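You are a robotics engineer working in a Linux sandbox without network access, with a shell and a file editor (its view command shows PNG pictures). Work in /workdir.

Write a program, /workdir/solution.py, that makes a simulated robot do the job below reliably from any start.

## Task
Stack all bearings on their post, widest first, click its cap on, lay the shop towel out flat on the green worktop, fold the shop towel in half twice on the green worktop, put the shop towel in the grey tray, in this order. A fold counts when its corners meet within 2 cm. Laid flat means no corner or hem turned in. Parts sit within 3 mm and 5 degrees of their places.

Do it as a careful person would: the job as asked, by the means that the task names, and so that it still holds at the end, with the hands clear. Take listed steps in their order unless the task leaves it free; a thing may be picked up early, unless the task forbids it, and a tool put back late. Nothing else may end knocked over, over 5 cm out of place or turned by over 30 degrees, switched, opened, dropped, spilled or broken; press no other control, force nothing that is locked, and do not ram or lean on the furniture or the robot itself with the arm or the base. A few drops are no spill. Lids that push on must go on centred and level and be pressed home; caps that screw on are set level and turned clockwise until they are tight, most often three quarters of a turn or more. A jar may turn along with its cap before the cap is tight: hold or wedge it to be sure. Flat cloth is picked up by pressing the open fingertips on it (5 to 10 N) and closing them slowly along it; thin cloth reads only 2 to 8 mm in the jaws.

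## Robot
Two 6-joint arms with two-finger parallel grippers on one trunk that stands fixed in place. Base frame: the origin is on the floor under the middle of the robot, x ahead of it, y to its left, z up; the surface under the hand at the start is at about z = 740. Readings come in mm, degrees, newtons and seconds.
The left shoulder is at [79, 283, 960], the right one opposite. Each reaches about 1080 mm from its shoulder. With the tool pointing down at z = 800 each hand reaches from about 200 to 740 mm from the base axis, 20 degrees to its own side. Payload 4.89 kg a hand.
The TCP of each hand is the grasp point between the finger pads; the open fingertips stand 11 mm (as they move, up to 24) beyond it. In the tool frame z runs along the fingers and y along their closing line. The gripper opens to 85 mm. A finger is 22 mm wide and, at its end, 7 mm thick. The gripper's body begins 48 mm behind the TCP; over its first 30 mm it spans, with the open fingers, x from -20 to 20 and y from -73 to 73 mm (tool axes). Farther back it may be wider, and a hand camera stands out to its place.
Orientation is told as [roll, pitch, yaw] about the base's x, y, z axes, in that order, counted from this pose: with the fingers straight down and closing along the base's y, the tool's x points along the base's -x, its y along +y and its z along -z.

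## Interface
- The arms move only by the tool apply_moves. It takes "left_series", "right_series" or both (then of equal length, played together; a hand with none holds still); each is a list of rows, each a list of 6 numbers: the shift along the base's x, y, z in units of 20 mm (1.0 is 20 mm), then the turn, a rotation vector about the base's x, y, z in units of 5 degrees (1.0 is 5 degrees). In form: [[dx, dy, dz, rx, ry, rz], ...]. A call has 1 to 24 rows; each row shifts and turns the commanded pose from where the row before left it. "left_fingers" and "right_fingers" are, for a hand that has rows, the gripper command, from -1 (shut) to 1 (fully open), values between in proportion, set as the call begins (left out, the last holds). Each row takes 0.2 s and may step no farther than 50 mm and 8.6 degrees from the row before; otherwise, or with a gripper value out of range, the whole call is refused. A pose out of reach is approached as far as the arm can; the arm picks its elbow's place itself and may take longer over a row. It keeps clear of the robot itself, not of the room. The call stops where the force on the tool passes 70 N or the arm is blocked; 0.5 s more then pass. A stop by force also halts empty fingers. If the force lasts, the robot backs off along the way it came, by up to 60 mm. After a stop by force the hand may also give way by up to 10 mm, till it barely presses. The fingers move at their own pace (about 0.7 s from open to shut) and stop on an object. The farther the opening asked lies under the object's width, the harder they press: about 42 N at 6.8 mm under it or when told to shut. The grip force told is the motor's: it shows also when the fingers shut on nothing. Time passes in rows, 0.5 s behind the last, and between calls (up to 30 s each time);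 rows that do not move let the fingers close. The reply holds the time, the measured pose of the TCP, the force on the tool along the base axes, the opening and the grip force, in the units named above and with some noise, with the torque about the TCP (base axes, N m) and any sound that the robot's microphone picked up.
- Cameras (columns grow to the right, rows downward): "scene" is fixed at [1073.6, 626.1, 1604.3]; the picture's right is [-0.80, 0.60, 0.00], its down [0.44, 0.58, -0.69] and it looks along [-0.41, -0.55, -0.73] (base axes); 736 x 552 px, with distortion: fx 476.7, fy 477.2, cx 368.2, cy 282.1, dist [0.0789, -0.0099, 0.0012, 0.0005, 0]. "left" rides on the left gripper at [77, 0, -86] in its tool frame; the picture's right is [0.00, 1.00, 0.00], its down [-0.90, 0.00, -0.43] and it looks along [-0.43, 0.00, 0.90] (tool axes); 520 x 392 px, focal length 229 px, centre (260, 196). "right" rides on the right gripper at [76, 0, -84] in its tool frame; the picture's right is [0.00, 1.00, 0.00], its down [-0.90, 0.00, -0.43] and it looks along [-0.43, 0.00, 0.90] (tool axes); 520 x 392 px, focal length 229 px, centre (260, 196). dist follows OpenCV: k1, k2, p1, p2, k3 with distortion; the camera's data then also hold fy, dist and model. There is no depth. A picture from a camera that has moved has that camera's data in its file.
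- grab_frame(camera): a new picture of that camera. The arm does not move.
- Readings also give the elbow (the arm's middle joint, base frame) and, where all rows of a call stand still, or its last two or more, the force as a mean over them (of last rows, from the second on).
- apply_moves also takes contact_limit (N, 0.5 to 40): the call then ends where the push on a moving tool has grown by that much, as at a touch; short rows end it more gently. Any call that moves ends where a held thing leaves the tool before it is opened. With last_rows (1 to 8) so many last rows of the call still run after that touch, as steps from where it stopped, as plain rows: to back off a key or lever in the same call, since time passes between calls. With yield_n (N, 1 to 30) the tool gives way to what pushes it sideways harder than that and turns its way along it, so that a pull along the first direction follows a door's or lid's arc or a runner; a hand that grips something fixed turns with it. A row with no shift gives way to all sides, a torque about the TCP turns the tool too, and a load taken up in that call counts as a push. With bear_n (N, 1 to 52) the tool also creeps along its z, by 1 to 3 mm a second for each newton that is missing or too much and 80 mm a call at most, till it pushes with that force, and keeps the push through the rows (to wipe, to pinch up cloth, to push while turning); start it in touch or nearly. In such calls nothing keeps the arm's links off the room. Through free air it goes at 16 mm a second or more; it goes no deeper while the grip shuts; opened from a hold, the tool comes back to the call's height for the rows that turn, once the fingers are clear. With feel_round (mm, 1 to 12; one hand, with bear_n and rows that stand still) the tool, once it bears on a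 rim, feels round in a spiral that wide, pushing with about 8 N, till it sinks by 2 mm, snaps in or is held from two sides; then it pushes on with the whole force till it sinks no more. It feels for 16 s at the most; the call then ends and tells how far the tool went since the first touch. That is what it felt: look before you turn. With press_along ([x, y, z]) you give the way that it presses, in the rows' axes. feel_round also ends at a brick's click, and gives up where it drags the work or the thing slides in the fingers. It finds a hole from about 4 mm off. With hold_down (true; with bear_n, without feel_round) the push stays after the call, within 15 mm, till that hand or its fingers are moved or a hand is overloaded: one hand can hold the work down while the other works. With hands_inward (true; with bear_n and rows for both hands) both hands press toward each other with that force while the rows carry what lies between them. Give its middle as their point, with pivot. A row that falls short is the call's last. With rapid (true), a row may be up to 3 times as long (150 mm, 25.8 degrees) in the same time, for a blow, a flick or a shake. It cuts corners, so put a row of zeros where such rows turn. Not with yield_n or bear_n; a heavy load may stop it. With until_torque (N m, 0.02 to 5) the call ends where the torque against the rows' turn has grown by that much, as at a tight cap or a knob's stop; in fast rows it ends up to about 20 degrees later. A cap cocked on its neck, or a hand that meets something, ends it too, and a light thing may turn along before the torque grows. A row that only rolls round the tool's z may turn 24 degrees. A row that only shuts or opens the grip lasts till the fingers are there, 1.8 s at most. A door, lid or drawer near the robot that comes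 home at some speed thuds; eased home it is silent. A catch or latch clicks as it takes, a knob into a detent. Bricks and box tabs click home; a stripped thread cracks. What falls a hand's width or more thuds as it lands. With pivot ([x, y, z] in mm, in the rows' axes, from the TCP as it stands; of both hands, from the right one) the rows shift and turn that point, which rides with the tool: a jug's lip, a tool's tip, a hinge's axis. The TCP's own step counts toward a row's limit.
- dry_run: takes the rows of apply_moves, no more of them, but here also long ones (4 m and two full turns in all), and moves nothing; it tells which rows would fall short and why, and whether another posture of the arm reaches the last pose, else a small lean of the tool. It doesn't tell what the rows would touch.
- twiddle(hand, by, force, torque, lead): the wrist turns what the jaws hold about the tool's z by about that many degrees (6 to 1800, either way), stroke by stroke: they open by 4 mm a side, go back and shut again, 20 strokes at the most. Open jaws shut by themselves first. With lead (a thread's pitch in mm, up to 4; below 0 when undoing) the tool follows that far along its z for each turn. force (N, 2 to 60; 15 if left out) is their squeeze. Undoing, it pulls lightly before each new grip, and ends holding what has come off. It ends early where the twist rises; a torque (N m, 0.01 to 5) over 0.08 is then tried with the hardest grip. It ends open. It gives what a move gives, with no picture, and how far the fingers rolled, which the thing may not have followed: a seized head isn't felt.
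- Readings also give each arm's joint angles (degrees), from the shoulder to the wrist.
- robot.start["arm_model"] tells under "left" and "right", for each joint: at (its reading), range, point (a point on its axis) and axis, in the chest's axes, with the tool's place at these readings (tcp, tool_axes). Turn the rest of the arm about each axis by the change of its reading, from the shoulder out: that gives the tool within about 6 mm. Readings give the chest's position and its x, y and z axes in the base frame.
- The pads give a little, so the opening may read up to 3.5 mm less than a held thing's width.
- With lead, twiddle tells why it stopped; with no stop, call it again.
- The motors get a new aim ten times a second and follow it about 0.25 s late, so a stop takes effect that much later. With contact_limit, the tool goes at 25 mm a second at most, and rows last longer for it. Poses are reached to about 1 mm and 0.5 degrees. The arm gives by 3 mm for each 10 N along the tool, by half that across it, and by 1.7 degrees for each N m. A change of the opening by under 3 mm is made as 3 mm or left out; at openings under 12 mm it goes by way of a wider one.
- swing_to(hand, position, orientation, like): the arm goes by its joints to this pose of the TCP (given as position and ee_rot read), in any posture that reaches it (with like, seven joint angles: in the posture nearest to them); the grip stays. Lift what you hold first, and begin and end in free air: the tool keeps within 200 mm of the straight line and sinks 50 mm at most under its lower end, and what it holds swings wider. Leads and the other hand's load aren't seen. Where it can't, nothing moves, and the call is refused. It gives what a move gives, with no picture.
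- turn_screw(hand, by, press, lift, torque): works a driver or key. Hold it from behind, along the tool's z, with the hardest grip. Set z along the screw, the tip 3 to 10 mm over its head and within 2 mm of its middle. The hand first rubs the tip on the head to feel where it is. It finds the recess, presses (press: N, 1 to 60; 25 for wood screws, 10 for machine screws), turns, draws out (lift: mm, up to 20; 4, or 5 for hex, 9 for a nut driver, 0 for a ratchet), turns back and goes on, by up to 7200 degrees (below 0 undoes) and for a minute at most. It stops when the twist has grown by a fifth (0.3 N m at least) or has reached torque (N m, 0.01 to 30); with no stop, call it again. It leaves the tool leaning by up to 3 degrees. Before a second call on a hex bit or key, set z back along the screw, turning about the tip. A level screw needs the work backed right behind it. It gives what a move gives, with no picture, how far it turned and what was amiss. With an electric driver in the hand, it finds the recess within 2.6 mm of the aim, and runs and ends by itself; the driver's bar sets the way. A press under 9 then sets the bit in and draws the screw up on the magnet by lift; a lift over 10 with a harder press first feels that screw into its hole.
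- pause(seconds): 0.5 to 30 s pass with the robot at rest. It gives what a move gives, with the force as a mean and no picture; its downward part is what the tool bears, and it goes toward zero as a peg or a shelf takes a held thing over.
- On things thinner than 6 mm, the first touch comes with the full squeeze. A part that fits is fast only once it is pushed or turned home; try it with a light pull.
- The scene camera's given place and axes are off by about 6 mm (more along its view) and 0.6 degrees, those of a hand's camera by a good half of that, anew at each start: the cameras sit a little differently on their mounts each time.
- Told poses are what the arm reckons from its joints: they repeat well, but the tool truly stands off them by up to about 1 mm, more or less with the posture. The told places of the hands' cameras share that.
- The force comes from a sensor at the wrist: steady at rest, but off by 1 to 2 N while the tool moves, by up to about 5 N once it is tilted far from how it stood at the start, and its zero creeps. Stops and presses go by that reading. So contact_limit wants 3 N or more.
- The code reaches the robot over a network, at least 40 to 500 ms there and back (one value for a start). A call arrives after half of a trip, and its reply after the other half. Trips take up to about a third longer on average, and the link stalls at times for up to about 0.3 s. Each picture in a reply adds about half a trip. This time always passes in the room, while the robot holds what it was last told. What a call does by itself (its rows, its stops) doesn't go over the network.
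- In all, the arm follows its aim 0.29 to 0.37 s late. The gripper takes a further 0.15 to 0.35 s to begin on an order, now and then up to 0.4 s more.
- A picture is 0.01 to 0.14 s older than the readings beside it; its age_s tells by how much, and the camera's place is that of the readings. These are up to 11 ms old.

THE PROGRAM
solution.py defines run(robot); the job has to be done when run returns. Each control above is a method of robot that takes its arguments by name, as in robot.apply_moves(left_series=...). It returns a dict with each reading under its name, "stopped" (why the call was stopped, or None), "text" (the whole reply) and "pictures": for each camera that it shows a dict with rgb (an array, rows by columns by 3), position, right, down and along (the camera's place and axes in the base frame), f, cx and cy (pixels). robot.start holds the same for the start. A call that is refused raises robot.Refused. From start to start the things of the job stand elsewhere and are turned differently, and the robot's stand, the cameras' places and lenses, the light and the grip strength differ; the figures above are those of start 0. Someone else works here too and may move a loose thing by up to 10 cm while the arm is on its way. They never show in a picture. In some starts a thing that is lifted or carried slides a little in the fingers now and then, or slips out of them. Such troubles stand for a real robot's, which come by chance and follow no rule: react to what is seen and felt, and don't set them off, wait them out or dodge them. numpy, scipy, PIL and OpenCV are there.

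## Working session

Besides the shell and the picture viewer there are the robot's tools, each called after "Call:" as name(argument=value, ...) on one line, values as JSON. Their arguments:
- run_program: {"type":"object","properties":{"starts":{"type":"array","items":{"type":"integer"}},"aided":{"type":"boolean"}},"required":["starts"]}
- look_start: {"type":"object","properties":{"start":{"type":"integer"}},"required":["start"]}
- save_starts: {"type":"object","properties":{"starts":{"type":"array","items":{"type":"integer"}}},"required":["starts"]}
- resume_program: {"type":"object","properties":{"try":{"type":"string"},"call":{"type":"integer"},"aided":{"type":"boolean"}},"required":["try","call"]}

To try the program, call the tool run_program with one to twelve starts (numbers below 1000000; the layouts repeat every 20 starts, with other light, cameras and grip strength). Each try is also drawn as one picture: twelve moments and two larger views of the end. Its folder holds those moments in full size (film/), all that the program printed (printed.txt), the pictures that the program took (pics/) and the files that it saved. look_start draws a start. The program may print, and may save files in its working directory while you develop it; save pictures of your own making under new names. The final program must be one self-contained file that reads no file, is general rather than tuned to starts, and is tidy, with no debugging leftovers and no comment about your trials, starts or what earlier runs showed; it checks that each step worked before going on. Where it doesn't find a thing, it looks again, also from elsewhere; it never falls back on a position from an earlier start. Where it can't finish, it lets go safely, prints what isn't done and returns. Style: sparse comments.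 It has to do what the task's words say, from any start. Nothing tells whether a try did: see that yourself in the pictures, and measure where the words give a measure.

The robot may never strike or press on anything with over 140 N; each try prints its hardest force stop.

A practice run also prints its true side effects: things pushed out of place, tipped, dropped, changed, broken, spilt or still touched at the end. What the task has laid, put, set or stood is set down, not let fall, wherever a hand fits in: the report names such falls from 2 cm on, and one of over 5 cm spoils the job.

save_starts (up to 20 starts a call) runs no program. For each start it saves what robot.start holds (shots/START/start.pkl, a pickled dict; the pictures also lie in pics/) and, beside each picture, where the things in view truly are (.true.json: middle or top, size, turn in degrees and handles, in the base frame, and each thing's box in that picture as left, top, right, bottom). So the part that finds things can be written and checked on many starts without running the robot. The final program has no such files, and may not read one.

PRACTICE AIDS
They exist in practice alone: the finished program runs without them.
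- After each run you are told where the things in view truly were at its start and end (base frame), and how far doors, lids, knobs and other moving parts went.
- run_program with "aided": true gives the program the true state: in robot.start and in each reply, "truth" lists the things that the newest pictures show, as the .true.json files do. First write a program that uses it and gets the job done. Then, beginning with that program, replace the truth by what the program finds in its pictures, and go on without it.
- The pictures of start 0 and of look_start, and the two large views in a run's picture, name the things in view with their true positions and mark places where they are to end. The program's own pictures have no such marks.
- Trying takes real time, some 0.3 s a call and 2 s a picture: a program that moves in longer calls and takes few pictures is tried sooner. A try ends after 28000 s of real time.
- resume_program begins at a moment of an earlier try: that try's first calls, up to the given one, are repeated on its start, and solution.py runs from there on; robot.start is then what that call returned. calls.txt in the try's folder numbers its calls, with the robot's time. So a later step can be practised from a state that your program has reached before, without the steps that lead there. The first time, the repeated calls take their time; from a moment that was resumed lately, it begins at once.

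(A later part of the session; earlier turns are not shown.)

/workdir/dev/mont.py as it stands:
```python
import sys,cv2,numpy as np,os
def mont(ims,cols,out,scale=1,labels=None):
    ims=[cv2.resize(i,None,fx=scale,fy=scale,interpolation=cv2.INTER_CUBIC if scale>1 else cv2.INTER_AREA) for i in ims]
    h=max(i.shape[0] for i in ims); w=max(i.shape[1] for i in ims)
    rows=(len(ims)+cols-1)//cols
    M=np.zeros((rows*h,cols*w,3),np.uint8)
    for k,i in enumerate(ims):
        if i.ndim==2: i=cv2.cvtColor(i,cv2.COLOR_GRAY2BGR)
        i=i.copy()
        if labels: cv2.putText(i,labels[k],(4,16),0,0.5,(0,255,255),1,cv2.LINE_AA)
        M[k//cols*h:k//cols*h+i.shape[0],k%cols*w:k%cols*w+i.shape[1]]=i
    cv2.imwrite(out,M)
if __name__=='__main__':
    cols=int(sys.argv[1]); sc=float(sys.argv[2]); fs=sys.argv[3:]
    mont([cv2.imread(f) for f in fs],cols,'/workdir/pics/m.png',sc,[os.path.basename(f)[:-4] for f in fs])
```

```bash
cd /workdir && cat src/p4_stack.py src/p9_main.py; cat dev/m51.py dev/m50.py; cat dev/dbg.py
```

```text
SAFE = TOP + 174
PITCH = 33.0
DOWN = [0.0, 0.0, -1.0]


class PartHand:
    """What the left hand does with small rigid parts. It holds them aslant, so that the post passes its palm."""

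    def __init__(self, rig, bench):
        self.rig, self.bench = rig, bench
        self.loose = []

    @property
    def pose(self):
        return self.rig.pose("left")

    def rise(self):
        for _ in range(2):
            if self.pose[2] < SAFE - 6:
                self.rig.move({"left": at_height(self.pose, SAFE)})

    def go(self, p, opening=None):
        """Up, across above the post, and down."""
        self.rise()
        if not self.rig.travel({"left": at_height(p, max(p[2], SAFE))}, opening and {"left": opening}):
            return False
        return p[2] > SAFE - 1 or self.rig.move({"left": p}) and self.rig.arrived({"left": p})

    def reaches(self, *poses):
        if any(abs(p[5] - self.rig.neutral_yaw("left", p)) > 165 for p in poses):
            return False
        return self.rig.reaches({"left": [at_height(self.pose, max(SAFE, self.pose[2])), at_height(poses[0], SAFE), *poses]})

    def lower(self, p, step=2.5):
        """Goes down till something is touched; gives how far short of the pose it ended."""
        self.rig.move({"left": p}, step=step, contact_limit=5)
        return self.pose[2] - p[2]

    def press(self, force, **options):
        self.rig.stay(["left"], 6, bear_n=force, press_along=DOWN, **options)

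    def look(self):
        view = self.rig.look("left")
        dbg_views("look", [view], mount=self.rig.mount)
        return view

    def holds(self, part):
        return -2.2 < self.rig.opening("left") - part.width < 1.5

    def release(self, part):
        self.rig.grip({"left": part.width + 12})
        self.rise()

    def scan(self, stands):
        """Views from high above these places."""
        return [self.look() for x, y in stands if self.go(pose((x + 39, y), SAFE + 2, pitch=22), 85)]

    def close_views(self, top, yaws=(0, -45, 45, -90, 90, -135, 135), stands=((0, PITCH), (0, 0))):
        """Views of a part from near by, one from above and one aslant."""
        for height, yaw in itertools.product((35, 90, 150), yaws):
            poses = [by_tips(top[:2] - back * direction(yaw), top[2] + height, yaw, pitch) for back, pitch in stands]
            if all(self.bench.gap(p, 85) > 8 for p in np.linspace(poses[0], poses[-1], 3)) and self.reaches(*poses):
                if self.go(poses[0], 85):
                    return [self.look()] + [self.look() for p in poses[1:] if self.rig.move({"left": p})]
        return []

    def settled(self, found):
        """A part that lies nearly level is taken to lie on the board or the worktop."""
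        floor = min((DECK, TOP), key=lambda z: abs(z - found.foot[2] - 1))
        if slant(found.normal) < 6 and abs(floor - found.foot[2] - 1) < 5:
            found.foot, found.normal = np.r_[(found.foot + found.top)[:2] / 2, floor], UP
            found.top = found.foot + found.part.height * UP
        return found

    @staticmethod
    def grasp(found, yaw, pitch, lift):
        """The pose in which the pads' lowest corners stand a little above a part's underside."""
        tool = axes(pose((0, 0), 0, yaw, pitch))
        offset = np.r_[2 * direction(yaw), lift] - tool @ (-11, 0, tip_reach(found.part.width))
        tilt = Rotation.from_rotvec(slant(found.normal) * unit(np.cross(UP, found.normal)), degrees=True).as_matrix()
        return oriented(found.foot + tilt @ offset, tilt @ tool, yaw)

    def best_grasp(self, poses, width, post=True):
        """The reachable pose, and the opening, that keep best off the other things."""
        rated = []
        for p, spare in itertools.product(poses, (13, 7)):
            gap = min(self.bench.gap(shifted(p, dz=dz), width + spare, self.loose, post) for dz in (0, 6))
            room = min(self.bench.gap(shifted(p, dz=6), width + spare, self.loose, post), 7)
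            if gap > 0.3 and p[4] < 60:
                rating = room + 0.35 * spare - 25 * abs(axes(p)[2, 1]) - 0.008 * abs(p[5]) - 0.03 * abs(p[4] - 25)
                rated.append((rating + self.chance.normal(0, 0.3), p, width + spare))
        for _, p, opening in sorted(rated, key=lambda entry: -entry[0])[:30]:
            if self.reaches(p):
                return p, opening
        return None

    def take(self, part, p, opening, still_there):
        """Goes down round a part, makes sure that it has not been moved, and lifts it."""
        if not self.go(shifted(p, dz=32), opening):
            return False
        short = self.lower(p, step=4)
        shift = still_there(self.look()) if short < 3.5 else None
        dbg("   take", part.name, p, opening, "short", short, "shift", shift)
        if shift is not None:
            if short > 0.8 or norm(shift) > 1.2:
                self.rig.move({"left": shifted(self.pose, *shift, dz=1.0 * (short > 0.8))})
            self.rig.stay(["left"], 2, {"left": 0})
            if self.holds(part):
                self.rise()
                if self.holds(part):
                    return True
        self.rig.grip({"left": max(opening, self.rig.opening("left") + 6)})
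        self.rise()
        return False

    def set_down(self, part, p):
        if self.go(shifted(p, dz=14)):
            self.lower(shifted(p, dz=-12))
        self.release(part)


class StackJob(PartHand):
    """Stacks the bearings on the post and clicks the cap on."""

    def __init__(self, rig, bench):
        super().__init__(rig, bench)
        self.chance = np.random.default_rng(2)

    def stands(self, misses):
        x, y = self.bench.board.centre
        if misses < 2:
            return [(x + dx + 25 * misses, y - 40 * misses) for dx in (-70, 60, 200)]
        near = max(self.bench.front + 110, 320)
        return [(sx, y + dy) for dy, way in ((110, 1), (-60, -1), (-260, 1)) for sx in np.linspace(near, 800, 4)[::way]]

    def seat(self, part):
        below = BEARINGS if part is CAP else BEARINGS[:BEARINGS.index(part)]
        return self.bench.post + sum(bearing.height for bearing in below) * UP

    def find_bearing(self, part, misses):
        """Tells the loose bearings apart from afar, then measures the wanted one from near by."""
        bench, parts = self.bench, BEARINGS[BEARINGS.index(part):]
        views = self.scan(self.stands(misses))
        bench.find_post(views)
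        reach = np.array((240, 190) if misses < 2 else (620, 460))
        spots = [spot for spot in round_spots(views, np.maximum(bench.board.centre - reach, (bench.front - 20, -999)),
                                              bench.board.centre + reach, len(parts) + 4 + 3 * misses)
                 if norm(spot - bench.post[:2]) > 46 and outside(bench.worktop, spot) < 10]
        fits = [[fit_face(views, p, [*spot, bench.floor(spot) / 2 + DECK / 2 + p.height], (1.5, 3, 0.25), rounds=8)
                 for spot in spots] for p in parts]
        scores = np.array([[fit.score for fit in row] for row in fits])
        found = {i: fits[i][j] for i, j in zip(*linear_sum_assignment(-scores)) if scores[i, j] > 0.62}
        dbg("survey", part.name, self.rig.state["clock"], [(f.part.name[:3], f.top.round(), round(f.score, 2)) for f in found.values()])
        self.loose = [(f.top, f.part.width / 2 + 1.5, f.top[2] + 3) for i, f in found.items() if i]
        caps = [cap_patch(view, np.r_[bench.board.centre, DECK + 8], 300) for view in views]
        self.loose += [(cap.place, 16, DECK + 22) for cap in caps if cap]
        views = self.close_views(found[0].top) if 0 in found else []
        if not views:
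            return None
        fits = [fit_face(views, p, found[0].top, (1.2, 3, 0.15), found[0].normal, 16) for p in parts[:3]]
        dbg_fit("close", fits[0], [round(f.score, 2) for f in fits])
        if fits[0].score < max(0.7, *(fit.score - 0.02 for fit in fits)):
            return None
        return self.settled(fits[0])

    def take_bearing(self, found, on_post=False):
        def still_there(view):
            now = fit_face([view], found.part, found.top, (1.2, 1.0, 0.04), found.normal)
            dbg_fit("down", now)
            shift = (now.top - found.top)[:2]
            return shift if now.score > 0.68 and norm(shift) < 4 else None

        yaws = (0, -30, 30) if on_post else range(-180, 166, 15)
        grasp = self.best_grasp([self.grasp(found, yaw, PITCH, 1.8) for yaw in yaws], found.part.width, not on_post)
        return grasp and self.take(found.part, *grasp, still_there)

    def bring(self, part, lift, locate):
        """Carries a held part to just above the post; gives a pose for each height of its underside, or None."""
        bench = self.bench
        level = Item(part=part, foot=np.zeros(3), normal=UP)
        above = self.grasp(level, 0, PITCH, lift)
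        for aside in ((95, 0), (80, 60), (20, 110)):
            if not self.go(at_height(shifted(above, *(bench.post[:2] + aside)), SAFE)) or not self.holds(part):
                return None
            view = self.look()
            held = locate(view, self.pose[:3] - above[:3] + part.height * UP)
            if held is None:
                return None
            grasped = axes(self.pose).T @ ((held.top + held.foot) / 2 - self.pose[:3])
            view.hide(held.top, part.width / 2 + 3)
            if bench.find_post([view]):
                break
        else:
            return None

        def at(height):
            return placed(above, grasped, np.r_[bench.post[:2], height + part.height / 2])

        return at if self.go(at(bench.post[2] + POST.tip + 10)) and self.holds(part) else None

    def comes_off(self, unloaded):
        """Lifts the held part off the post; if the post comes along, sets that down again instead."""
        start = self.pose
        self.rig.move({"left": [shifted(start, dz=10)] * 4}, step=3)
        if self.rig.force("left")[2] < unloaded - 6:
            self.rig.move({"left": start}, step=3)
            return False
        self.rise()
        return True

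    def thread(self, part):
        """Lowers the held bearing over the post onto its step; True if it was let go of there."""
        def locate(view, top):
            held = fit_face([view], part, top, (2.0, 1.0, 0.1), rounds=16)
            dbg_fit("held", held, held.top - top)
            return held if held.score > 0.68 and slant(held.normal) < 25 else None

        bench = self.bench
        for _ in range(3):
            at = self.bring(part, 1.8, locate)
            if not at:
                break
            seat, unloaded = self.seat(part)[2], self.rig.force("left")[2]
            self.lower(at(seat + part.height + 5), step=5)
            view = self.look()
            post, clarity = fit_post([view], bench.post, 1.0)
            held = locate(view, np.r_[bench.post[:2], self.pose[2] - at(0)[2] + part.height]) if self.holds(part) else None
            dbg("   over", post - bench.post, clarity, self.pose[2] - at(seat + part.height + 5)[2])
            if held and clarity > 0.08:
                aim = np.clip((post - held.top)[:2], -2, 2) + (self.pose - at(0))[:2]
                dbg("   aim", aim)
                self.rig.move({"left": at_height(shifted(at(0), *aim), self.pose[2])})
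                if self.lower(shifted(at(seat - 5), *aim)) > 7.5 and self.holds(part):
                    self.press(8, feel_round=3)
                dbg("   seated", self.pose[2] - at(seat)[2])
            seated = held and clarity > 0.08 and -4 < self.pose[2] - at(seat)[2] < part.height + 2
            if seated or not self.comes_off(unloaded):
                self.release(part)
                return True
        self.put_aside(part)
        return False

    def free_place(self):
        """The place on the board that is farthest from all things."""
        board = self.bench.board
        places = board.centre + np.array(list(itertools.product(range(-120, 121, 15), range(-60, 61, 15)))) @ board.axes
        things = [*self.loose, (self.bench.post, 110, 0)]
        return max(places, key=lambda xy: min(-outside(board, xy), *(norm(xy - p[:2]) - r for p, r, _ in things)))

    def put_aside(self, part):
        if self.rig.opening("left") > 8:
            spot = Item(part=part, foot=np.r_[self.free_place(), DECK], normal=UP)
            self.set_down(part, self.grasp(spot, 0, PITCH, 3))
        self.rise()

    def on_post(self, part, likely):
        """The bearing as it sits on the post, or None if it is not there."""
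        post = self.bench.post
        stands = [by_tips(post[:2] + (dx, 0), post[2] + POST.tip + 28, 0, PITCH) for dx in (0, 85)]
        views = [self.look() for p in stands if self.go(p, 85)]
        fits = [fit_face(views, part, self.seat(part) + (part.height + rise) * UP, (0.8, 2.5, 0.1))
                for rise in (0, part.height / 2, part.height)]
        found = max(fits, key=lambda fit: fit.score)
        dbg_fit("on post", found, found.foot - self.seat(part), [round(f.score, 2) for f in fits])
        return found if found.score > (0.6 if likely else 0.8) and norm((found.top - post)[:2]) < 5 else None

    def stack(self, part):
        misses, found, carried = 0, None, False
        for _ in range(10):
            stuck = found is not None
            found = found or self.find_bearing(part, misses)
            misses = 0 if found else misses + 1
            if misses > 3:
                break
            taken = bool(found and self.take_bearing(found, stuck))
            carried |= taken
            likely = self.thread(part) if taken else stuck or carried and misses == 3
            found = self.on_post(part, likely) if taken or likely else None
            if found and abs(found.foot[2] + 1 - self.seat(part)[2]) < 4.5 and slant(found.normal) < 9:
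                return
        raise Unfinished(f"the {part.name} is not on the post")

    def find_cap(self, misses):
        bench = self.bench
        self.loose = []
        views = self.scan(self.stands(misses))
        bench.find_post(views)
        patches = [cap_patch(view, np.r_[bench.board.centre, DECK + 6], 900) for view in views]
        places = [patch.place for patch in patches if patch and outside(bench.worktop, patch.place) < 15]
        views = self.close_views(places[0] + 10 * UP) if places else []
        level = [np.r_[direction(angle), 0] for angle in range(0, 180, 45)]
        cap = views and fit_cap(views, places[0], 25, [UP, *level])
        if cap and slant(cap.normal) > 50:
            yaws = sorted((wrap(heading(cap.normal) + off, 180) + half for off in (0, 25, -25) for half in (0, 180, -180)), key=abs)
            views += self.close_views(cap.centre, yaws, ((50, 0),))
            cap = fit_cap(views, cap.centre, 20, [cap.normal])
        if not cap or cap.misfit > 3.5:
            return None
        if slant(cap.normal) < 42 and abs(outside(bench.board, cap.centre)) > 16:
            cap = fit_cap(views, np.r_[cap.centre[:2], bench.floor(cap.centre) + CAP.height / 2], 20, upright=True) or cap
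        if slant(cap.normal) > 78:
            cap = cap_at(np.r_[cap.centre[:2], bench.floor(cap.centre) + CAP.width / 2], unit(cap.normal * (1, 1, 0)))
        cap = closed_end_first(views, cap)
        dbg_fit("cap", cap, cap.misfit)
        return cap

    def take_cap(self, cap, poses):
        def still_there(view):
            now = fit_cap([view], cap.centre, 5, [cap.normal])
            return now and np.clip((now.centre - cap.centre)[:2], -2, 2)

        grasp = self.best_grasp(poses, CAP.width + 2)
        return grasp and self.take(CAP, *grasp, still_there) and grasp[0].tolist()

    def turn_cap(self, cap):
        """Gives the cap a quarter turn toward standing upright, or first moves it to where there is room for that."""
        place, upside_down = self.free_place(), slant(cap.normal) > 130
        grasped = np.array([-2, 0, tip_reach(CAP.width)])
        towards = heading(cap.normal)
        if slant(cap.normal) > 172 or abs(slant(cap.normal) - 90) < 12:
            yaws = range(-180, 166, 15) if upside_down else (towards - 360, towards, towards + 360)
            if self.take_cap(cap, [placed(pose((0, 0), 0, yaw, 55), grasped, cap.centre + 0.5 * UP) for yaw in yaws]):
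                centre = np.r_[place, DECK + (CAP.width if upside_down else CAP.height) / 2]
                ends = [placed(pose((0, 0), 0, yaw, -35), grasped, centre) for yaw in (-90, 90, -60, 60, -120, 120, 180, 0)]
                end = next((p for p in ends if self.bench.gap(shifted(p, dz=8), 36) > 5 and self.reaches(p)), ends[0])
                return self.set_down(CAP, end)
            if norm(cap.centre[:2] - place) < 25:
                return None
        yaws = range(-180, 166, 15) if slant(cap.normal) > 172 else towards + np.arange(-360, 361, 180)
        grasped = np.array([0, 0, tip_reach(CAP.width) - 3])
        start = self.take_cap(cap, [placed(pose((0, 0), 0, yaw), grasped, cap.centre) for yaw in yaws])
        if start:
            self.set_down(CAP, placed(pose((0, 0), 0, 90 * np.sign(start[5] + 1e-6)), grasped, np.r_[place, DECK + 12]))

    def click_on(self):
        """Sets the held cap on the pin and presses it home; True if it was heard to snap."""
        rig, seat = self.rig, self.seat(CAP)[2]
        for _ in range(3):
            at = self.bring(CAP, 5, held_cap)
            if not at:
                break
            rig.sounds, unloaded = "", rig.force("left")[2]
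            short = self.lower(at(seat - 4), step=2) - 4
            on_pin = fit_post([self.look()], self.bench.post, 1.0)[1] > 0.08 and short > -3.5
            if on_pin and short > 4 and "snap" not in rig.sounds:
                self.press(10, feel_round=4)
            if "snap" in rig.sounds or on_pin and self.pose[2] - at(seat)[2] < 4 or not self.comes_off(unloaded):
                self.press(18)
                self.release(CAP)
                return "snap" in rig.sounds
        self.put_aside(CAP)
        return False

    def cap_on_post(self):
        post = self.bench.post
        stands = [by_tips(post[:2] + (dx, 0), post[2] + POST.tip + 45, 0, pitch) for dx, pitch in ((0, PITCH), (-20, 0))]
        cap = fit_cap([self.look() for p in stands if self.go(p, 85)], self.seat(CAP) + 12 * UP, 25)
        dbg_if(cap, "   cap on post", cap and cap.foot - self.seat(CAP), cap and slant(cap.normal))
        return cap if cap and norm((cap.centre - post)[:2]) < 6 else None

    def push_cap(self):
        """Presses on the cap with the shut fingertips till it is heard to snap or seen to be home."""
        top = self.seat(CAP) + CAP.height * UP
        for force in (25, 35, 45):
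            if self.go(by_tips(top, top[2] + 22, 0), 1):
                self.lower(by_tips(top, top[2] - 3, 0))
                self.press(force)
            cap = self.cap_on_post()
            if not cap or "snap" in self.rig.sounds or cap.foot[2] - self.seat(CAP)[2] < 4:
                return bool(cap)
        raise Unfinished("the cap does not click on")

    def cap(self):
        misses = 0
        for _ in range(12):
            cap = self.find_cap(misses)
            misses = 0 if cap else misses + 1
            if misses > 3:
                break
            if cap and slant(cap.normal) > 42:
                self.turn_cap(cap)
            elif cap and self.take_cap(cap, [self.grasp(self.settled(cap), yaw, PITCH, 5) for yaw in range(-180, 166, 15)]):
                if slant(cap.normal) > 0:
                    self.put_aside(CAP)
                    continue
                snapped = self.click_on()
                if self.cap_on_post() and (snapped or self.push_cap()):
                    return
        raise Unfinished("the cap is not on the post")


def stack_and_cap(rig):
    job = StackJob(rig, find_bench(rig))
    for part in BEARINGS:
        job.stack(part)
    job.cap()
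    job.rise()


def put_towel_away(rig):
    """Lays the towel out, folds it twice and stows it; begins anew if a step does not come out right."""
    bench = find_bench(rig)
    spreader, folder = Spreader(rig, bench), Folder(rig, bench)
    for _ in range(6):
        half = folder.halve(spreader.flatten(14), 1)
        quarter = half and folder.halve(half[0], 2)
        if quarter and folder.stow(*quarter):
            return
        spreader.spread(spreader.survey())
    raise Unfinished("the towel is not folded in the tray")


def run(robot):
    rig = Rig(robot)
    try:
        stack_and_cap(rig)
        put_towel_away(rig)
    except (Unfinished, robot.Refused) as reason:
        print("Not done:", reason)
def run(robot):
    import traceback
    dbg(time.time()); dbg_truth(robot.start)
    rig = Rig(robot)
    try:
        bench = find_bench(rig)
        spreader, folder = Spreader(rig, bench), Folder(rig, bench)
        cloth = spreader.flatten(7); dbg('FLAT', rig.state['clock'], time.time())
        r = folder.halve(cloth, 1); dbg('HALF', bool(r))
        r = r and folder.halve(r, 2); dbg('QUARTER', bool(r))
        r = r and folder.stow(r); dbg('STOWED', r)
    except Exception as e:
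        dbg('UNFINISHED', traceback.format_exc())
    dbg('END', rig.state['clock'], time.time())
def run(robot):
    import traceback
    dbg(time.time()); dbg_truth(robot.start)
    rig = Rig(robot)
    try:
        job = StackJob(rig, find_bench(rig))
        for part in BEARINGS: job.stack(part)
        job.cap(); job.rise()
        dbg('STACKED', rig.state['clock'], time.time())
    except Exception as e:
        dbg('UNFINISHED', traceback.format_exc())
    try:
        bench = find_bench(rig)
        spreader, folder = Spreader(rig, bench), Folder(rig, bench)
        cloth = spreader.flatten(7); dbg('FLAT', rig.state['clock'], time.time())
        r = folder.halve(cloth, 1); dbg('HALF', bool(r))
        r = r and folder.halve(r[0], 2); dbg('QUARTER', bool(r))
        r = r and folder.stow(*r); dbg('STOWED', r)
    except Exception as e:
        dbg('UNFINISHED', traceback.format_exc())
    dbg('END', rig.state['clock'], time.time())
import builtins, pickle, time
import numpy as _np
_np.set_printoptions(precision=1, suppress=True, linewidth=220)
TRUTH = {}
def dbg(*a):
    with open("log.txt", "a") as f: builtins.print(*[round(float(x), 2) if isinstance(x, (float, _np.floating)) else x for x in a], file=f)
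def dbg_if(c, *a):
    if c: dbg(*a)
def dbg_truth(r):
    t = r.get('truth') or []
    if isinstance(t, dict): t = t['things']
    for x in t: TRUTH[x['name']] = x
def dbg_towel(tag=''):
    t = TRUTH.get('shop towel')
    if t: dbg('   TRUE', tag, [[int(v) for v in c] for c in t['own_corners']], t['lies_open'], t['top_z'])
def dbg_move(rig, rows, fingers, options):
    s = rig.state
    dbg('      mv', s['clock'], len(next(iter(rows.values()))), {k[0]: round(float(v)) for k, v in (fingers or {}).items()} or '', {k: v for k, v in options.items() if k != 'rapid'} or '',
        *[f"|{h[0]} {rig.pose(h)} F{rig.force(h)} o{s[h+'_opening']}/{s[h+'_finger_force']:.0f}" for h in rows], (s['stopped'] or '')[:110], *[f'{k}={v}' for k, v in s.items() if 'sound' in k or 'heard' in k])
_COUNT = {}
def dbg_save(tag, obj):
    _COUNT[tag] = _COUNT.get(tag, -1) + 1
    with open(f'{tag}_{_COUNT[tag]:02d}.pkl', 'wb') as f: pickle.dump((obj, dict(TRUTH)), f)
def dbg_views(tag, views, **extra):
    dbg_save(tag, dict(views=[(v.picture, v.tool, v.opening) for v in views], **extra))
def dbg_image(tag, rgb):
    import cv2
    _COUNT['i' + tag] = _COUNT.get('i' + tag, -1) + 1
    cv2.imwrite(f"{tag}_{_COUNT['i'+tag]:02d}.jpg", _np.clip(rgb, 0, 255).astype('uint8')[..., ::-1])
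def draw_cloth(c, marks=(), truth=None):
    import cv2
    v = _np.clip(c.plan.rgb, 0, 255).astype('uint8').copy()
    P = lambda p: tuple(int(round(x)) for x in c.plan.cell(p[:2])[::-1])
    if c.found:
        cv2.polylines(v, [_np.array([P(p) for p in c.edge])], True, (255, 255, 255), 1)
        for k in c.corners:
            cv2.putText(v, f'{k.quality:.2f}/{k.kind}', P(k.tip + (-6, -30)), 0, 0.7, (255, 255, 0) if k.quality > 0.45 else (0, 0, 0), 2)
        cv2.putText(v, f'{c.cover:.2f} {c.box.sides[0]:.0f}x{c.box.sides[1]:.0f}', (5, v.shape[0] - 10), 0, 0.8, (255, 255, 0), 2)
    t = truth or TRUTH.get('shop towel')
    if t:
        for i, p in enumerate(t['own_corners']): cv2.circle(v, P(p), 7, (0, 255, 255) if i % 2 else (255, 0, 255), 2)
    for p in marks: cv2.circle(v, P(p), 6, (0, 0, 255), -1)
    return v
def dbg_cloth(c, marks=()):
    dbg_image('cloth', draw_cloth(c, marks))
def dbg_peek(rig, tag):
    if 'truth' in rig.robot.start:
        dbg_truth(rig.robot.grab_frame(camera='scene')); dbg_towel(tag)
def dbg_corners(rig, tag):
    if 'truth' in rig.robot.start:
        for cam in ('right', 'left', 'scene'):
            r = rig.robot.grab_frame(camera=cam); dbg_truth(r)
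            t = r.get('truth') or []
            if any(x['name'] == 'shop towel' for x in (t['things'] if isinstance(t, dict) else t)): break
        dbg_towel(tag)
        return _np.array(TRUTH['shop towel']['own_corners'])[:, :2]
def dbg_gaps(tag):
    t = TRUTH.get('shop towel')
    if t:
        C = _np.array(t["own_corners"])
        dbg('GAPS', tag, _np.sort([_np.linalg.norm(C[i] - C[j]) for i in range(4) for j in range(i)]).round(), t['lies_open'])
def dbg_fit(tag, f, *a):
    t = TRUTH.get(f.part.name if f.part.name != 'cap' else 'keeper cap')
    c = (f.top + f.foot) / 2
    dbg('   FIT', tag, f.part.name[:5], 'n%02d' % _COUNT.get('look', -1), c, 'tilt', round(slant(f.normal)), 'score', getattr(f, 'score', 0.0), *(('err', c - t['centre'], 'ttilt', t.get('tilt')) if t else ()), *a)
```

```bash
cd /workdir && sed -n '/def way_in/,$p' dev/src_ctx9a/p8_fold.py; ls dev; ls runs | tail -20
```

```text
    def way_in(self, middle):
        """The direction in which to enter the tray from a place, and where to line up for it."""
        tray = self.bench.tray
        square = TOWEL / 4 * SQUARE @ tray.axes
        ways = [(way, tray.centre - 280 * way) for way in (*tray.axes, *-tray.axes)]
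        return max(ways, key=lambda w: min(self.bench.clearance(w[1] + square).min(), 0) - 0.5 * norm(w[1] - middle))

    def drawing(self, start, outward):
        """Legs of the hand's way from a pinch at the towel's fold: swing round, line up, over the rim, and down."""
        tray, first = self.bench.tray, heading(outward)
        middle = start[:2] - 70 * outward
        way, line_up = self.way_in(middle)
        if outside(tray, start) < 0:
            way = max((*tray.axes, *-tray.axes), key=lambda w: w @ outward)
        last = first + wrap(heading(way) - first)

        def at(centre, angle, lift):
            return pose(centre + 70 * direction(angle), TOUCH + lift, start[5] + angle - first)

        entry = [at(tray.centre - 100 * way, last, 66), at(tray.centre - 8 * way, last, 22)]
        if outside(tray, start) < 0:
            return [at(middle, first, 55), at(tray.centre - 40 * way, last, 55), entry[1]]
        bearing = last + wrap(heading(line_up - middle + 60 * way) - last)
        swung = bearing + np.clip(last - bearing, -20, 20)
        swing = [at(middle + 0.25 * t * (line_up - middle), first + t * (swung - first), 14 + 16 * min(1, 3 * t)) for t in eased(20)]
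        return [swing, at(line_up, last, 60), *entry]

    def draw_in(self, cloth, outward):
        """Takes the folded towel by the middle of its last fold and draws it into the tray; gives that fold's new direction."""
        rig, bench = self.rig, self.bench
        outward = max((*cloth.box.axes, *-cloth.box.axes), key=lambda way: way @ outward)
        edge = cloth.box.centre + outward * np.percentile((cloth.edge - cloth.box.centre) @ outward, 88)
        holds = {"right": hold_at(edge, -outward, layers=4)}
        legs = self.drawing(pose(holds["right"].xy, 0), outward)
        poses = self.arrange(holds, {"right": legs[-1][5]},
                             lambda p: {"right": [np.atleast_2d(leg)[-1] for leg in self.drawing(p["right"], outward)]})
        dbg("draw", edge, outward, poses and poses["right"], legs[-1])
        watch = pose((bench.tray.centre[0], bench.tray.centre[1] + 560), 1120, -90, -25)
        if not poses or not self.go({"left": watch, "right": shifted(poses["right"], dz=HOVER)}, {"right": 44}):
            return outward
        if self.pinch(holds, poses):
            legs, yaw = self.drawing(rig.pose("right"), outward), rig.pose("right")[5]
            for _ in range(8):
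                if not legs or not self.has_cloth("right"):
                    break
                leg = legs.pop(0)
                rig.follow({"right": leg}) if np.ndim(leg) == 2 else self.glide({"right": leg}, 10)
                views = [rig.look(hand) for hand in HANDS]
                dbg_views("draw", views, mount=rig.mount)
                dbg_gaps("leg")
                if bench.find_tray(views):
                    legs = self.drawing(rig.pose("right"), turned(outward, rig.pose("right")[5] - yaw))
            outward = turned(outward, rig.pose("right")[5] - yaw)
        self.let_go(["right"], 30)
        return outward

    def stow(self, cloth, outward):
        """Puts the folded towel in the tray; True if it then lies there, still folded."""
        rig, bench = self.rig, self.bench
        for _ in range(4):
            self.go({"right": pose(bench.tray.centre + (40, 0), 1060, pitch=15)}, {"right": 85})
            bench.find_tray([rig.look("right")])
            outward = self.draw_in(cloth, outward)
            place = rig.pose("right")[:2] - 70 * outward
            self.go({"right": pose(place + (40, 0), TOUCH + HOVER, pitch=15)}, {"right": 85})
            cloth = self.survey(4, place, [rig.look("right")])
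            dbg_gaps("tray")
            if not has_size(cloth, TOWEL / 2, TOWEL / 2):
                return False
            dbg("   in tray", outside(bench.tray, cloth.edge).max())
            if outside(bench.tray, cloth.edge).max() < 0:
                return True
        return False
base0.py
build.sh
bx.sh
crop.py
dbg.py
exp2.py
exp3.py
exp_common.py
fake.py
layouts.py
lg.sh
load.py
m10.py
m11.py
m12.py
m13.py
m14.py
m15.py
m20.py
m21.py
m30.py
m40.py
m41.py
m42.py
m43.py
m44.py
m50.py
m51.py
m8.py
m9.py
main_exp4.py
mont.py
mounts.pkl
old2_p6.py
old3_p6.py
old4_p5.py
old4_p6.py
old4_p7.py
old4_p8.py
old_p3.py
old_p5.py
old_p6.py
smoke.py
smoke2.py
src_ctx10a
src_ctx7
src_ctx8
src_ctx9a
t_after.py
t_bench.py
t_blunt.py
t_cal.py
t_cap.py
t_cap2.py
t_cap3.py
t_cap4.py
t_cap5.py
t_cap6.py
t_close.py
t_cloth.py
t_corner.py
t_corners.py
t_cq.py
t_ends.py
t_fing.py
t_fold2.py
t_fold3.py
t_frame.py
t_gap.py
t_kind.py
t_open.py
t_part.py
t_pk.py
t_ring.py
t_seal.py
t_seen.py
t_seq.py
t_spot.py
t_stripe.py
t_tray.py
t_wb.py
t_zoom.py
029_start15
029_start16
029_start19
029_start3
029_start4
029_start5
029_start8
029_start9
030_start0
030_start1
030_start12
030_start15
030_start16
030_start17
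030_start2
030_start3
030_start4
030_start5
030_start8
030_start9
```

```bash
cd /workdir && cat dev/t_fold3.py && python dev/t_fold3.py runs/030_start{0,1,2,4,5,8,9,12,15,16,17} 2>&1 | cut -c1-200
```

```text
import re,sys,ast,numpy as np
np.set_printoptions(precision=0,suppress=True,linewidth=200)
def section(R,n):
    on=False; T=[]
    for l in open(R+'/log.txt'):
        if re.match(r'fold %d (near|far)'%n,l): on=True; T=[]
        elif on and l.startswith(('HALF','QUARTER')): break
        elif on:
            m=re.match(r'\s*TRUE (\w+) (\[\[.*\]\]) [\d.]+ ([\d.]+)',l)
            if m: T.append((m[1],np.array(ast.literal_eval(m[2]),float)-(0,0,741),float(m[3])-740))
    return T
if __name__=='__main__':
  for R in sys.argv[1:]:
    A,B=section(R,1),section(R,2)
    if len(A)<5: continue
    top=np.argsort(-np.linalg.norm(A[2][1]-A[0][1],axis=1))[:2]; bot=[i for i in range(4) if i not in top]
    s=''
    for T in A[4:6]:
        C=T[1]
        for i in sorted(top,key=lambda i:-C[i,1]):
            j=min(bot,key=lambda j:np.linalg.norm(C[j]-C[i])); s+=' %s%s'%('E' if i%2 else 's',C[i]-C[j]*(1,1,0))
        s+=' top%d |'%T[2]
    print(R[-8:],'F1 top-bottom L,R',s)
    if len(B)<5: continue
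    mov=np.argsort(-np.linalg.norm(B[2][1]-B[0][1],axis=1))[:2]
    g=lambda m,t:[i for i in range(4) if (i in mov)==m and (i in top)==t][0]
    Am,Bm,At,Bt=g(1,0),g(1,1),g(0,0),g(0,1); C=B[0][1]
    print('      F2 A-B before: mover',C[Am]-C[Bm],'target',C[At]-C[Bt],' after rel At: Bt,Bm,Am',*[' '.join(str(T[1][i]-T[1][At]*(1,1,0)) for i in (Bt,Bm,Am))+' top%d |'%T[2] for T in B[4:6]],'Am=','E' if Am%2 else 's')
0_start0 F1 top-bottom L,R  E[-2. -6.  4.] s[17. -4.  7.] top30 | E[3. 9. 0.] s[24. 11.  9.] top17 |
0_start2 F1 top-bottom L,R  s[-10.  11.   2.] E[-21.  23.  19.] top20 | s[-12.  10.   2.] E[-5. 11. 18.] top19 |
      F2 A-B before: mover [-10. -13.  10.] target [-10.  -5. -16.]  after rel At: Bt,Bm,Am [12.  3. 16.] [ 2. 20.  8.] [27. -5. 11.] top32 | [12.  2. 15.] [ 2. 20.  8.] [27. -6.  9.] top32 | Am= E
0_start4 F1 top-bottom L,R  s[1. 8. 7.] E[-14.  10.  23.] top24 | s[1. 8. 5.] E[-4.  2. 19.] top20 |
      F2 A-B before: mover [-7.  1. -3.] target [ -1.  -6. -19.]  after rel At: Bt,Bm,Am [-3. -2.  4.] [-19.   0.   6.] [48. 15. 32.] top33 | [-3. -2.  4.] [-19.   0.   6.] [48. 15. 32.] top33 | Am= E
0_start5 F1 top-bottom L,R  s[-8. 11. 17.] E[ 4. 13.  8.] top18 | s[-5. 14. 12.] E[7. 9. 5.] top13 |
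      F2 A-B before: mover [ -9.  -5. -15.] target [ -1. -11.  -1.]  after rel At: Bt,Bm,Am [-4.  8.  2.] [-4.  4.  3.] [28. 35. 18.] top35 | [-5.  8.  2.] [-5.  4.  3.] [16. 27. 15.] top34 | Am= E
0_start8 F1 top-bottom L,R  s[ 4.  7. 17.] E[-12.  11.  18.] top19 | s[0. 5. 6.] E[-5.  6. 17.] top18 |
      F2 A-B before: mover [-4.  1. -3.] target [-6. -6. -9.]  after rel At: Bt,Bm,Am [ 4.  1. 11.] [-7. -2. 14.] [10.  5. 12.] top23 | [ 3. -2.  2.] [-11.  -7.   0.] [ -6. -15.   6.] top22 | Am= E
0_start9 F1 top-bottom L,R  s[1. 7. 9.] E[-4. -2.  7.] top12 | s[1. 6. 8.] E[-4. -2.  6.] top11 |
      F2 A-B before: mover [-5.  1. -3.] target [ 1. -5. -1.]  after rel At: Bt,Bm,Am [0. 3. 2.] [-2. -8.  5.] [20.  1.  6.] top24 | [0. 3. 2.] [-2. -8.  5.] [20.  1.  6.] top24 | Am= E
_start12 F1 top-bottom L,R  E[ 20. -11.  16.] s[-7.  0. 18.] top19 | E[13. -4. 16.] s[-6.  3.  9.] top17 |
      F2 A-B before: mover [  3.  15. -14.] target [-2. -3.  1.]  after rel At: Bt,Bm,Am [8. 6. 6.] [  2. -12.   9.] [ 22. -11.   7.] top27 | [8. 5. 2.] [ -4. -14.   1.] [-2. -9.  8.] top33 | Am= s
_start16 F1 top-bottom L,R  s[ 4. -2. 11.] E[-2.  3.  2.] top14 | s[ 5. -2.  8.] E[ 2. -2.  1.] top16 |
      F2 A-B before: mover [ 2.  6. -1.] target [ 1.  2. -1.]  after rel At: Bt,Bm,Am [-3. -3.  1.] [-19. -12.   3.] [-3.  3.  7.] top24 | [-3. -3.  2.] [-19. -12.   4.] [-3.  3.  7.] top24 | Am= E
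_start17 F1 top-bottom L,R  s[-4.  2.  7.] E[3. 6. 3.] top10 | s[-4.  2.  6.] E[3. 6. 3.] top9 |
      F2 A-B before: mover [-2. -4. -3.] target [-6.  3. -3.]  after rel At: Bt,Bm,Am [ 5. -3.  3.] [-2. -4.  3.] [ 23. -10.   7.] top27 | [ 6. -3.  4.] [-2. -7.  3.] [  4. -31.   5.] top23 | Am= E
```

```bash
cd /workdir && for d in runs/030_start*; do echo -n "$d: "; awk 'NR==1{t0=$1} /^FLAT/{printf "FLAT %d (%d real) ", $2, $3-t0} /^HALF/{printf "%s ", $0} /^QUARTER/{printf "%s ", $0} /^END/{printf "END %d (%d real)", $2, $3-t0}' $d/log.txt; echo; done; cat dev/t_seq.py | head -30; cat dev/build.sh dev/lg.sh; cat dev/smoke2.py
```

```text
runs/030_start0: FLAT 148 (428 real) HALF True QUARTER False END 275 (799 real)
runs/030_start1: END 522 (1514 real)
runs/030_start12: FLAT 281 (914 real) HALF True QUARTER True END 487 (1558 real)
runs/030_start15: END 515 (1616 real)
runs/030_start16: FLAT 307 (1012 real) HALF True QUARTER True END 523 (1646 real)
runs/030_start17: FLAT 247 (733 real) HALF True QUARTER True END 466 (1437 real)
runs/030_start2: FLAT 139 (429 real) HALF True QUARTER True END 341 (1109 real)
runs/030_start3: END 267 (1221 real)
runs/030_start4: FLAT 130 (415 real) HALF True QUARTER True END 349 (1189 real)
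runs/030_start5: FLAT 268 (1092 real) HALF True QUARTER True END 475 (1764 real)
runs/030_start8: FLAT 150 (449 real) HALF True QUARTER True END 394 (1250 real)
runs/030_start9: FLAT 510 (1371 real) HALF True QUARTER True END 709 (1969 real)
import re,sys,ast,numpy as np
num=lambda s:[float(x) for x in re.findall(r'-?\d+\.?\d*|inf',s)]
for R in sys.argv[1:]:
    out=[];C=None
    for l in open(R+'/log.txt'):
        m=re.match(r'\s*TRUE survey (\[\[.*\]\]) ([\d.]+)',l)
        if m: C=np.array(ast.literal_eval(m[1]),float); cov=float(m[2])
        elif l.startswith('survey'):
            b=num(l.split('[')[2])[:4]
            out.append('%d'%(100*cov)+('(b%d)'%min(99,max(b)) if cov>0.9 else ''))
        elif l.startswith('spread alone'): out.append('>1h>')
        elif l.startswith('spread'):
            P=[num(p) for p in re.findall(r'array\((\[.*?\])',l)]
            ids=[]
            for p in P:
                d=np.linalg.norm(C[:,:2]-p,axis=1); ids.append(str(d.argmin()) if d.min()<45 else '.')
            out.append('>'+''.join(ids)+('F' if 'True' in l else 'n')+'>')
        elif l.startswith('   taut') and 'left' not in l or l.startswith('   taut') and 'right' not in l: out.append('lost')
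        elif l.startswith('slide'): out.append('sl')
        elif l.startswith('smooth') and out[-1]!='~': out.append('~')
        elif l.startswith('FLAT'): out.append('FLAT'); break
    print(R[5:].replace('start',''),' '.join(out))
#!/bin/bash
# usage: build.sh main.py  (debug build)
cd /workdir; cat dev/dbg.py src/p[0-8]*.py ${1:-src/p9_main.py} > solution.py; python3 -c "import ast;ast.parse(open('solution.py').read())"; date
#!/bin/bash
# usage: lg.sh PATTERN dirs...
p=$1; shift
for d in "$@"; do echo "== $d"; grep -E "$p" $d/log.txt | sed 's/array(//g; s/np.float64(//g; s/\])/]/g; s/  */ /g; s/\. / /g; s/\.\]/]/g; s/\.,/,/g' | cut -c1-${W:-200}; done
# synthetic cloth states, to catch Python errors in the fold and transfer code
import pickle,sys,glob,numpy as np,inspect,cv2
sys.path.insert(0,'/workdir/dev')
from fake import Fake
R='/workdir/runs/029_start%s/'%sys.argv[1]
g={}; exec(open('/workdir/solution.py').read(),g)
L=lambda f: pickle.load(open(R+f+'.pkl','rb'))[0]['views']
OV=L('overview_00')
class F(Fake):
    def grab_frame(s,camera):
        i=int(camera=='right')
        if camera=='scene': return {'truth':s.start['truth']}
        p=np.array(s.s[camera+'_position'])
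        v=min(OV[i::2],key=lambda v:np.linalg.norm(v[1][:3]-p))
        return {'pictures':{camera:v[0]},'truth':s.start['truth']}
def synth(c,sx,sy):
    P=g['Plan'].__new__(g['Plan']); P.low=np.array(c)-300.; P.scale=1.0
    P.rgb=np.zeros((600,600,3),np.float32)+(110,140,112); P.seen=np.ones((600,600),bool)
    P.rgb[300-sx//2:300+sx//2,300-sy//2:300+sy//2]=(180,60,55)
    return g['Cloth'](P)
S={'size':(400,400),'c':None}
def survey(s,layers=1,place=None,views=()):
    names=[f.function for f in inspect.stack()]
    c=s.spot if place is None else place
    size={1:(400,400),2:S.get('two',(200,400)),4:(200,200)}[layers]
    if 'stow' in names: c=s.bench.tray.centre if abs(s.bench.tray.yaw)<0 else c
    return synth(c,*size)
g['ClothHands'].survey=survey
sl=g['ClothHands'].slide
def slide(s,*a): S['two']=(400,200); return sl(s,*a)
g['ClothHands'].slide=slide
g['StackJob'].stack=lambda *a: None; g['StackJob'].cap=lambda *a: None
g['corner_seen']=lambda v,c,z: g['Item'](**{**vars(c),'shift':np.zeros(2)})
g['Bench'].find_tray=lambda *a: False
o=g['Spreader'].spread
def spread(s,c): o(s,c); s.released=[np.array([800.,30])]
g['Spreader'].spread=spread
g['run'](F(int(sys.argv[1]),[R+'survey_00.pkl']))
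```

```bash
cd /workdir && python dev/t_seq.py runs/030_start* 2>&1 | cut -c1-190 | head -120
```

```text
030_0 25 >32n> 93(b12) >01F> 98(b14) ~ 98(b7) FLAT
030_1 28 >3.F> 47 >21F> 99(b16) ~ 98(b21) >30F> 97(b22) ~ 98(b16) >30n> 97(b14) ~ 100(b20) >21F> 100(b28) ~ 100(b25) >30F> 98(b16) ~ 99(b15) >30n>
030_12 24 >31F> 43 >30F> 82 >10F> 98(b22) ~ 98(b21) >12F> 98(b21) ~ 100(b9) FLAT
030_15 26 >32n> 92(b22) >01F> 96(b99) >32F> 93(b21) ~ 93(b13) >01F> 93(b17) ~ 91(b22) >30n> 93(b16) ~ 92(b13) >21F> 93(b17) ~ 94(b16) >30F>
030_16 24 >31n> 54 >30F> 85 >10F> 99(b18) ~ 100(b23) >12F> 99(b22) ~ 99(b10) FLAT
030_17 28 >3.n> 73 >03n> 95(b10) ~ 96(b7) sl 95(b8) >01F> 98(b22) ~ 99(b4) FLAT
030_2 25 >32n> 72 >30F> 99(b11) ~ 100(b5) sl 98(b5) FLAT
030_3 27 >1h> lost 31 >23n> 75 >1.F> 79 >3.F> 57 >2.n> lost
030_4 30 >32n> 96(b16) >30F> 99(b16) ~ 99(b6) FLAT
030_5 28 >3.n> 53 >0.F> 39 >02F> 39 >32F> 81 >30F> 99(b16) ~ 99(b3) FLAT
030_8 27 >32n> 92(b12) >30F> 97(b8) ~ 97(b4) FLAT
030_9 28 >32n> 93(b17) ~ 97(b12) >30F> 98(b24) ~ 99(b99) >21F> 99(b20) ~ 98(b16) >01F> 99(b20) ~ 99(b21) >03F> 100(b19) ~ 100(b16) >12F> 100(b17) ~ 100(b8) FLAT
```

```bash
cd /workdir && cat dev/t_ends.py; python dev/t_ends.py runs/030_start{0,2,4,5,8,9,12,16,17} 2>&1 | cut -c1-200
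```

```text
import sys; sys.path.insert(0,'/workdir/dev')
from t_fold3 import *
num=lambda s:[float(x) for x in re.findall(r'-?\d+\.?\d*',s)]
for R in sys.argv[1:]:
    E=[np.array(num(l)).reshape(2,7) for l in open(R+'/log.txt') if l.startswith('   ends')]
    A=section(R,1)
    if len(A)<5: continue
    top=np.argsort(-np.linalg.norm(A[2][1]-A[0][1],axis=1))[:2]; bot=[i for i in range(4) if i not in top]
    s=''
    for e in E[0]:
        C=A[4][1]; i=min(top,key=lambda i:np.linalg.norm(C[i,:2]-e[:2])); j=min(bot,key=lambda i:np.linalg.norm(C[i,:2]-e[:2]))
        s+=' || tgt err%s z%d; top-tgt est%s true%s z%d outl%s'%(e[:2]-C[j,:2],C[j,2],e[4:6]-e[:2],C[i,:2]-C[j,:2],C[i,2],e[2:4]-e[:2])
    print(R[-7:],s)
_start0  || tgt err[3. 0.] z4; top-tgt est[ 7. -4.] true[-2. -6.] z4 outl[1. 6.] || tgt err[ 1. -6.] z6; top-tgt est[ 25. -13.] true[17. -4.] z7 outl[13. -8.]
_start2  || tgt err[-7. 11.] z11; top-tgt est[ 4. 12.] true[-10.  11.] z2 outl[11.  8.] || tgt err[-5.  4.] z2; top-tgt est[11.  4.] true[-21.  23.] z19 outl[ 7. -4.]
_start4  || tgt err[-2.  5.] z5; top-tgt est[11. 12.] true[1. 8.] z7 outl[4. 6.] || tgt err[-1. -6.] z0; top-tgt est[10.  3.] true[-14.  10.] z23 outl[4. 1.]
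_start5  || tgt err[ 1. 11.] z2; top-tgt est[ 4. 15.] true[-8. 11.] z17 outl[3. 9.] || tgt err[6. 0.] z6; top-tgt est[6. 7.] true[ 4. 13.] z8 outl[ 3. -4.]
_start8  || tgt err[ 6. 12.] z11; top-tgt est[10.  4.] true[4. 7.] z17 outl[ 5. -3.] || tgt err[4. 0.] z9; top-tgt est[ 6. -2.] true[-12.  11.] z18 outl[ 1. -2.]
_start9  || tgt err[3. 6.] z6; top-tgt est[1. 7.] true[1. 7.] z9 outl[-1.  5.] || tgt err[ 3. -4.] z6; top-tgt est[-3. -2.] true[-4. -2.] z7 outl[-1.  2.]
start12  || tgt err[ 3. 10.] z0; top-tgt est[-1. -6.] true[ 20. -11.] z16 outl[  1. -14.] || tgt err[-10.  -6.] z16; top-tgt est[-12.  -3.] true[-7.  0.] z18 outl[-8.  2.]
start16  || tgt err[ 7. 12.] z10; top-tgt est[ 1. -9.] true[ 4. -2.] z11 outl[ 0. -8.] || tgt err[-1. -1.] z0; top-tgt est[ 10. -11.] true[-2.  3.] z2 outl[ 9. -6.]
start17  || tgt err[-0. -1.] z4; top-tgt est[-4. 11.] true[-4.  2.] z7 outl[-4.  9.] || tgt err[ 6. -5.] z0; top-tgt est[-3. -2.] true[3. 6.] z3 outl[-6.  2.]
```

```bash
cd /workdir && grep -h "   tray" runs/030_start*/log.txt | awk '{print}' | sed 's/  */ /g' | awk 'NR%6==0' | head -30; echo; grep -n "tray" runs/030_start15/log.txt | cut -c1-150; cat dev/t_tray.py; cat dev/load.py
```

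```text
 tray [ 603.5 -551.7 6.2] [ 605.8 -557.2] 19.58 [ 605.8 -557.2] 19.58 False
 tray [ 515. -578.7 -3.4] [ 514.6 -580.1] 17.44 [ 514.6 -580.1] 17.44 False
 tray [ 515. -578.7 -3.4] [ 514.9 -579.8] 17.84 [ 514.9 -579.8] 17.84 False
 tray [ 458.6 -461.9 30.4] [ 459.5 -464.5] 18.65 [ 459.4 -464.4] 18.62 False
 tray [ 458.6 -461.9 30.4] [ 459.2 -462.4] 19.49 [ 459.3 -462.4] 19.5 False
 tray [ 458.6 -461.9 30.4] [ 461.1 -461.7] 13.01 [ 461.1 -461.7] 13.01 False
 tray [ 528.1 -570.7 13.6] [ 568. -513.2] 3.48 [ 611.3 -511.6] 5.31 False
 tray [ 528.1 -570.7 13.6] [ 644.3 -313.8] 4.81 [ 449.4 -456.2] 5.84 False
 tray [ 587.1 -474.4 1.3] [ 587.3 -475.7] 20.0 [ 587.3 -475.7] 20.0 False
 tray [ 587.1 -474.4 1.3] [ 586.8 -475.5] 19.18 [ 586.8 -475.5] 19.18 False
 tray [ 587.1 -474.4 1.3] [ 588.1 -474.3] 17.36 [ 588.1 -474.2] 17.34 False
 tray [ 455.3 -546.5 13.8] [ 455.2 -547.8] 19.93 [ 455.1 -547.6] 19.86 False
 tray [ 455.3 -546.5 13.8] [ 454.9 -548. ] 20.2 [ 454.9 -548. ] 20.2 False
 tray [ 455.3 -546.5 13.8] [ 454.7 -545.8] 21.3 [ 454.7 -545.8] 21.3 False
 tray [ 514.3 -450.7 172.6] [ 514.2 -451.5] 19.76 [ 514.2 -451.5] 19.76 False
 tray [ 514.3 -450.7 172.6] [ 514.6 -453.2] 10.18 [ 514.6 -453.2] 10.18 False
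 tray [ 554.8 -618.1 70.8] [ 555.7 -620.4] 20.79 [ 555.7 -620.4] 20.79 False
 tray [ 537.8 -505.6 80.5] [ 537.8 -507.3] 20.55 [ 537.8 -507.3] 20.55 False
 tray [ 537.8 -505.6 80.5] [ 537.4 -507.2] 19.65 [ 537.4 -507.2] 19.65 False
 tray [ 537.8 -505.6 80.5] [ 537.4 -504.5] 14.05 [ 537.4 -504.5] 14.05 False
 tray [ 448.6 -506.3 63.8] [ 446.5 -508.1] 20.55 [ 446.4 -508.2] 20.54 False
 tray [ 448.6 -506.3 63.8] [ 448. -507.8] 18.94 [ 448. -507.9] 18.9 False
 tray [ 448.6 -506.3 63.8] [ 451.2 -504.3] 11.57 [ 451.2 -504.3] 11.57 False
 tray [ 557.8 -566.6 62.9] [ 556.9 -568. ] 18.44 [ 556.9 -568. ] 18.44 False
 tray [ 557.8 -566.6 62.9] [ 556. -567.2] 7.64 [ 556.3 -567.1] 7.64 False
 tray [ 473.7 -514.2 0.3] [ 473.4 -517.3] 12.88 [ 473.5 -470.8] 13.27 False
 tray [ 473.7 -514.2 0.3] [ 473.9 -517. ] 13.86 [ 473.4 -469.4] 13.48 False
 tray [ 473.2 -516.6 0.2] [ 474.5 -515.8] 18.46 [ 474.5 -515.8] 18.46 False
 tray [ 473.2 -516.6 0.2] [ 474.4 -515.3] 9.4 [ 474.4 -515.3] 9.4 False

8:   tray [ 523.8 -552.5   13.4] [ 524.2 -554. ] 19.33 [ 524.2 -554. ] 19.33 False
28:   tray [ 523.8 -552.5   13.4] [ 528.1 -570.7] 13.25 [ 516.2 -521.6] 13.97 True
60:   tray [ 528.1 -570.7   13.6] [ 758.1 -391.4] 3.64 [ 405.6 -489. ] 3.33 False
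82:   tray [ 528.1 -570.7   13.6] [ 428.5 -645.5] 0.76 [ 604.4 -464.9] 5.82 False
112:   tray [ 528.1 -570.7   13.6] [ 568.  -513.2] 3.48 [ 611.3 -511.6] 5.31 False
132:   tray [ 528.1 -570.7   13.6] [ 507.3 -637.2] 0.7 [ 604.2 -493.1] 5.42 False
162:   tray [ 528.1 -570.7   13.6] [ 589.9 -530.5] 5.21 [ 578.5 -477.6] 4.97 False
184:   tray [ 528.1 -570.7   13.6] [ 497.8 -619.6] 0.55 [ 670.  -464.1] 5.96 False
206:   tray [ 528.1 -570.7   13.6] [ 494.8 -618.3] 0.77 [ 606.2 -442.2] 5.84 False
226:   tray [ 528.1 -570.7   13.6] [ 512.5 -632.5] 1.08 [ 684.3 -483.2] 6.55 False
256:   tray [ 528.1 -570.7   13.6] [ 644.3 -313.8] 4.81 [ 449.4 -456.2] 5.84 False
exec(open('/workdir/dev/load.py').read())
import pickle,time
def V(f):
    d,T=pickle.load(open(f,'rb')); m=d['mount']
    out=[]
    for k,(p,t,o) in enumerate(d['views']):
        h='right' if 'survey' in f or 'tray' in f else HANDS[k%2]
        out.append(View(p,t,o).remounted(m[h]))
    return out,T
for r in sorted(glob.glob('/workdir/runs/013_*'))+sorted(glob.glob('/workdir/runs/017_*')):
    v,T=V(r+'/overview_00.pkl'); t=time.time(); b=Bench(v); print(r,b.tray.centre,round(b.tray.yaw),round(b.tray.score,3),round(time.time()-t,1)); t=time.time()
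    print('  place',b.place_for(400,400,40),b.place_for(400,200,75),round(time.time()-t,2))
    for f in sorted(glob.glob(r+'/survey_0[0135].pkl'))+glob.glob(r+'/tray_00.pkl'):
        t=time.time(); b.find_tray(V(f)[0])
    t0=b.tray; b.tray=Item(**{**vars(t0),'centre':t0.centre+(60,-70),'yaw':t0.yaw+15}); b.find_tray(v[3:]); print('   back',b.tray.centre-t0.centre,round(time.time()-t,1))
import glob,sys,os,re
sys.path.insert(0,'/workdir/dev')
from mont import mont
exec(open('/workdir/dev/dbg.py').read())
def dbg(*a): print(*[round(float(x), 2) if isinstance(x, (float, _np.floating)) else x for x in a])
exec(''.join(open(f).read() for f in sorted(glob.glob('/workdir/src/p*.py'))))
def gains(run):
    d,T=pickle.load(open(run+'/overview_00.pkl','rb'))
    return {h:View(*d['views'][k]).balance() for k,h in enumerate(HANDS)}
def bal(v,g):
    return ({**v[0],'rgb':np.clip(v[0]['rgb']*g+0.5,0,255).astype('uint8')},v[1],v[2])
```

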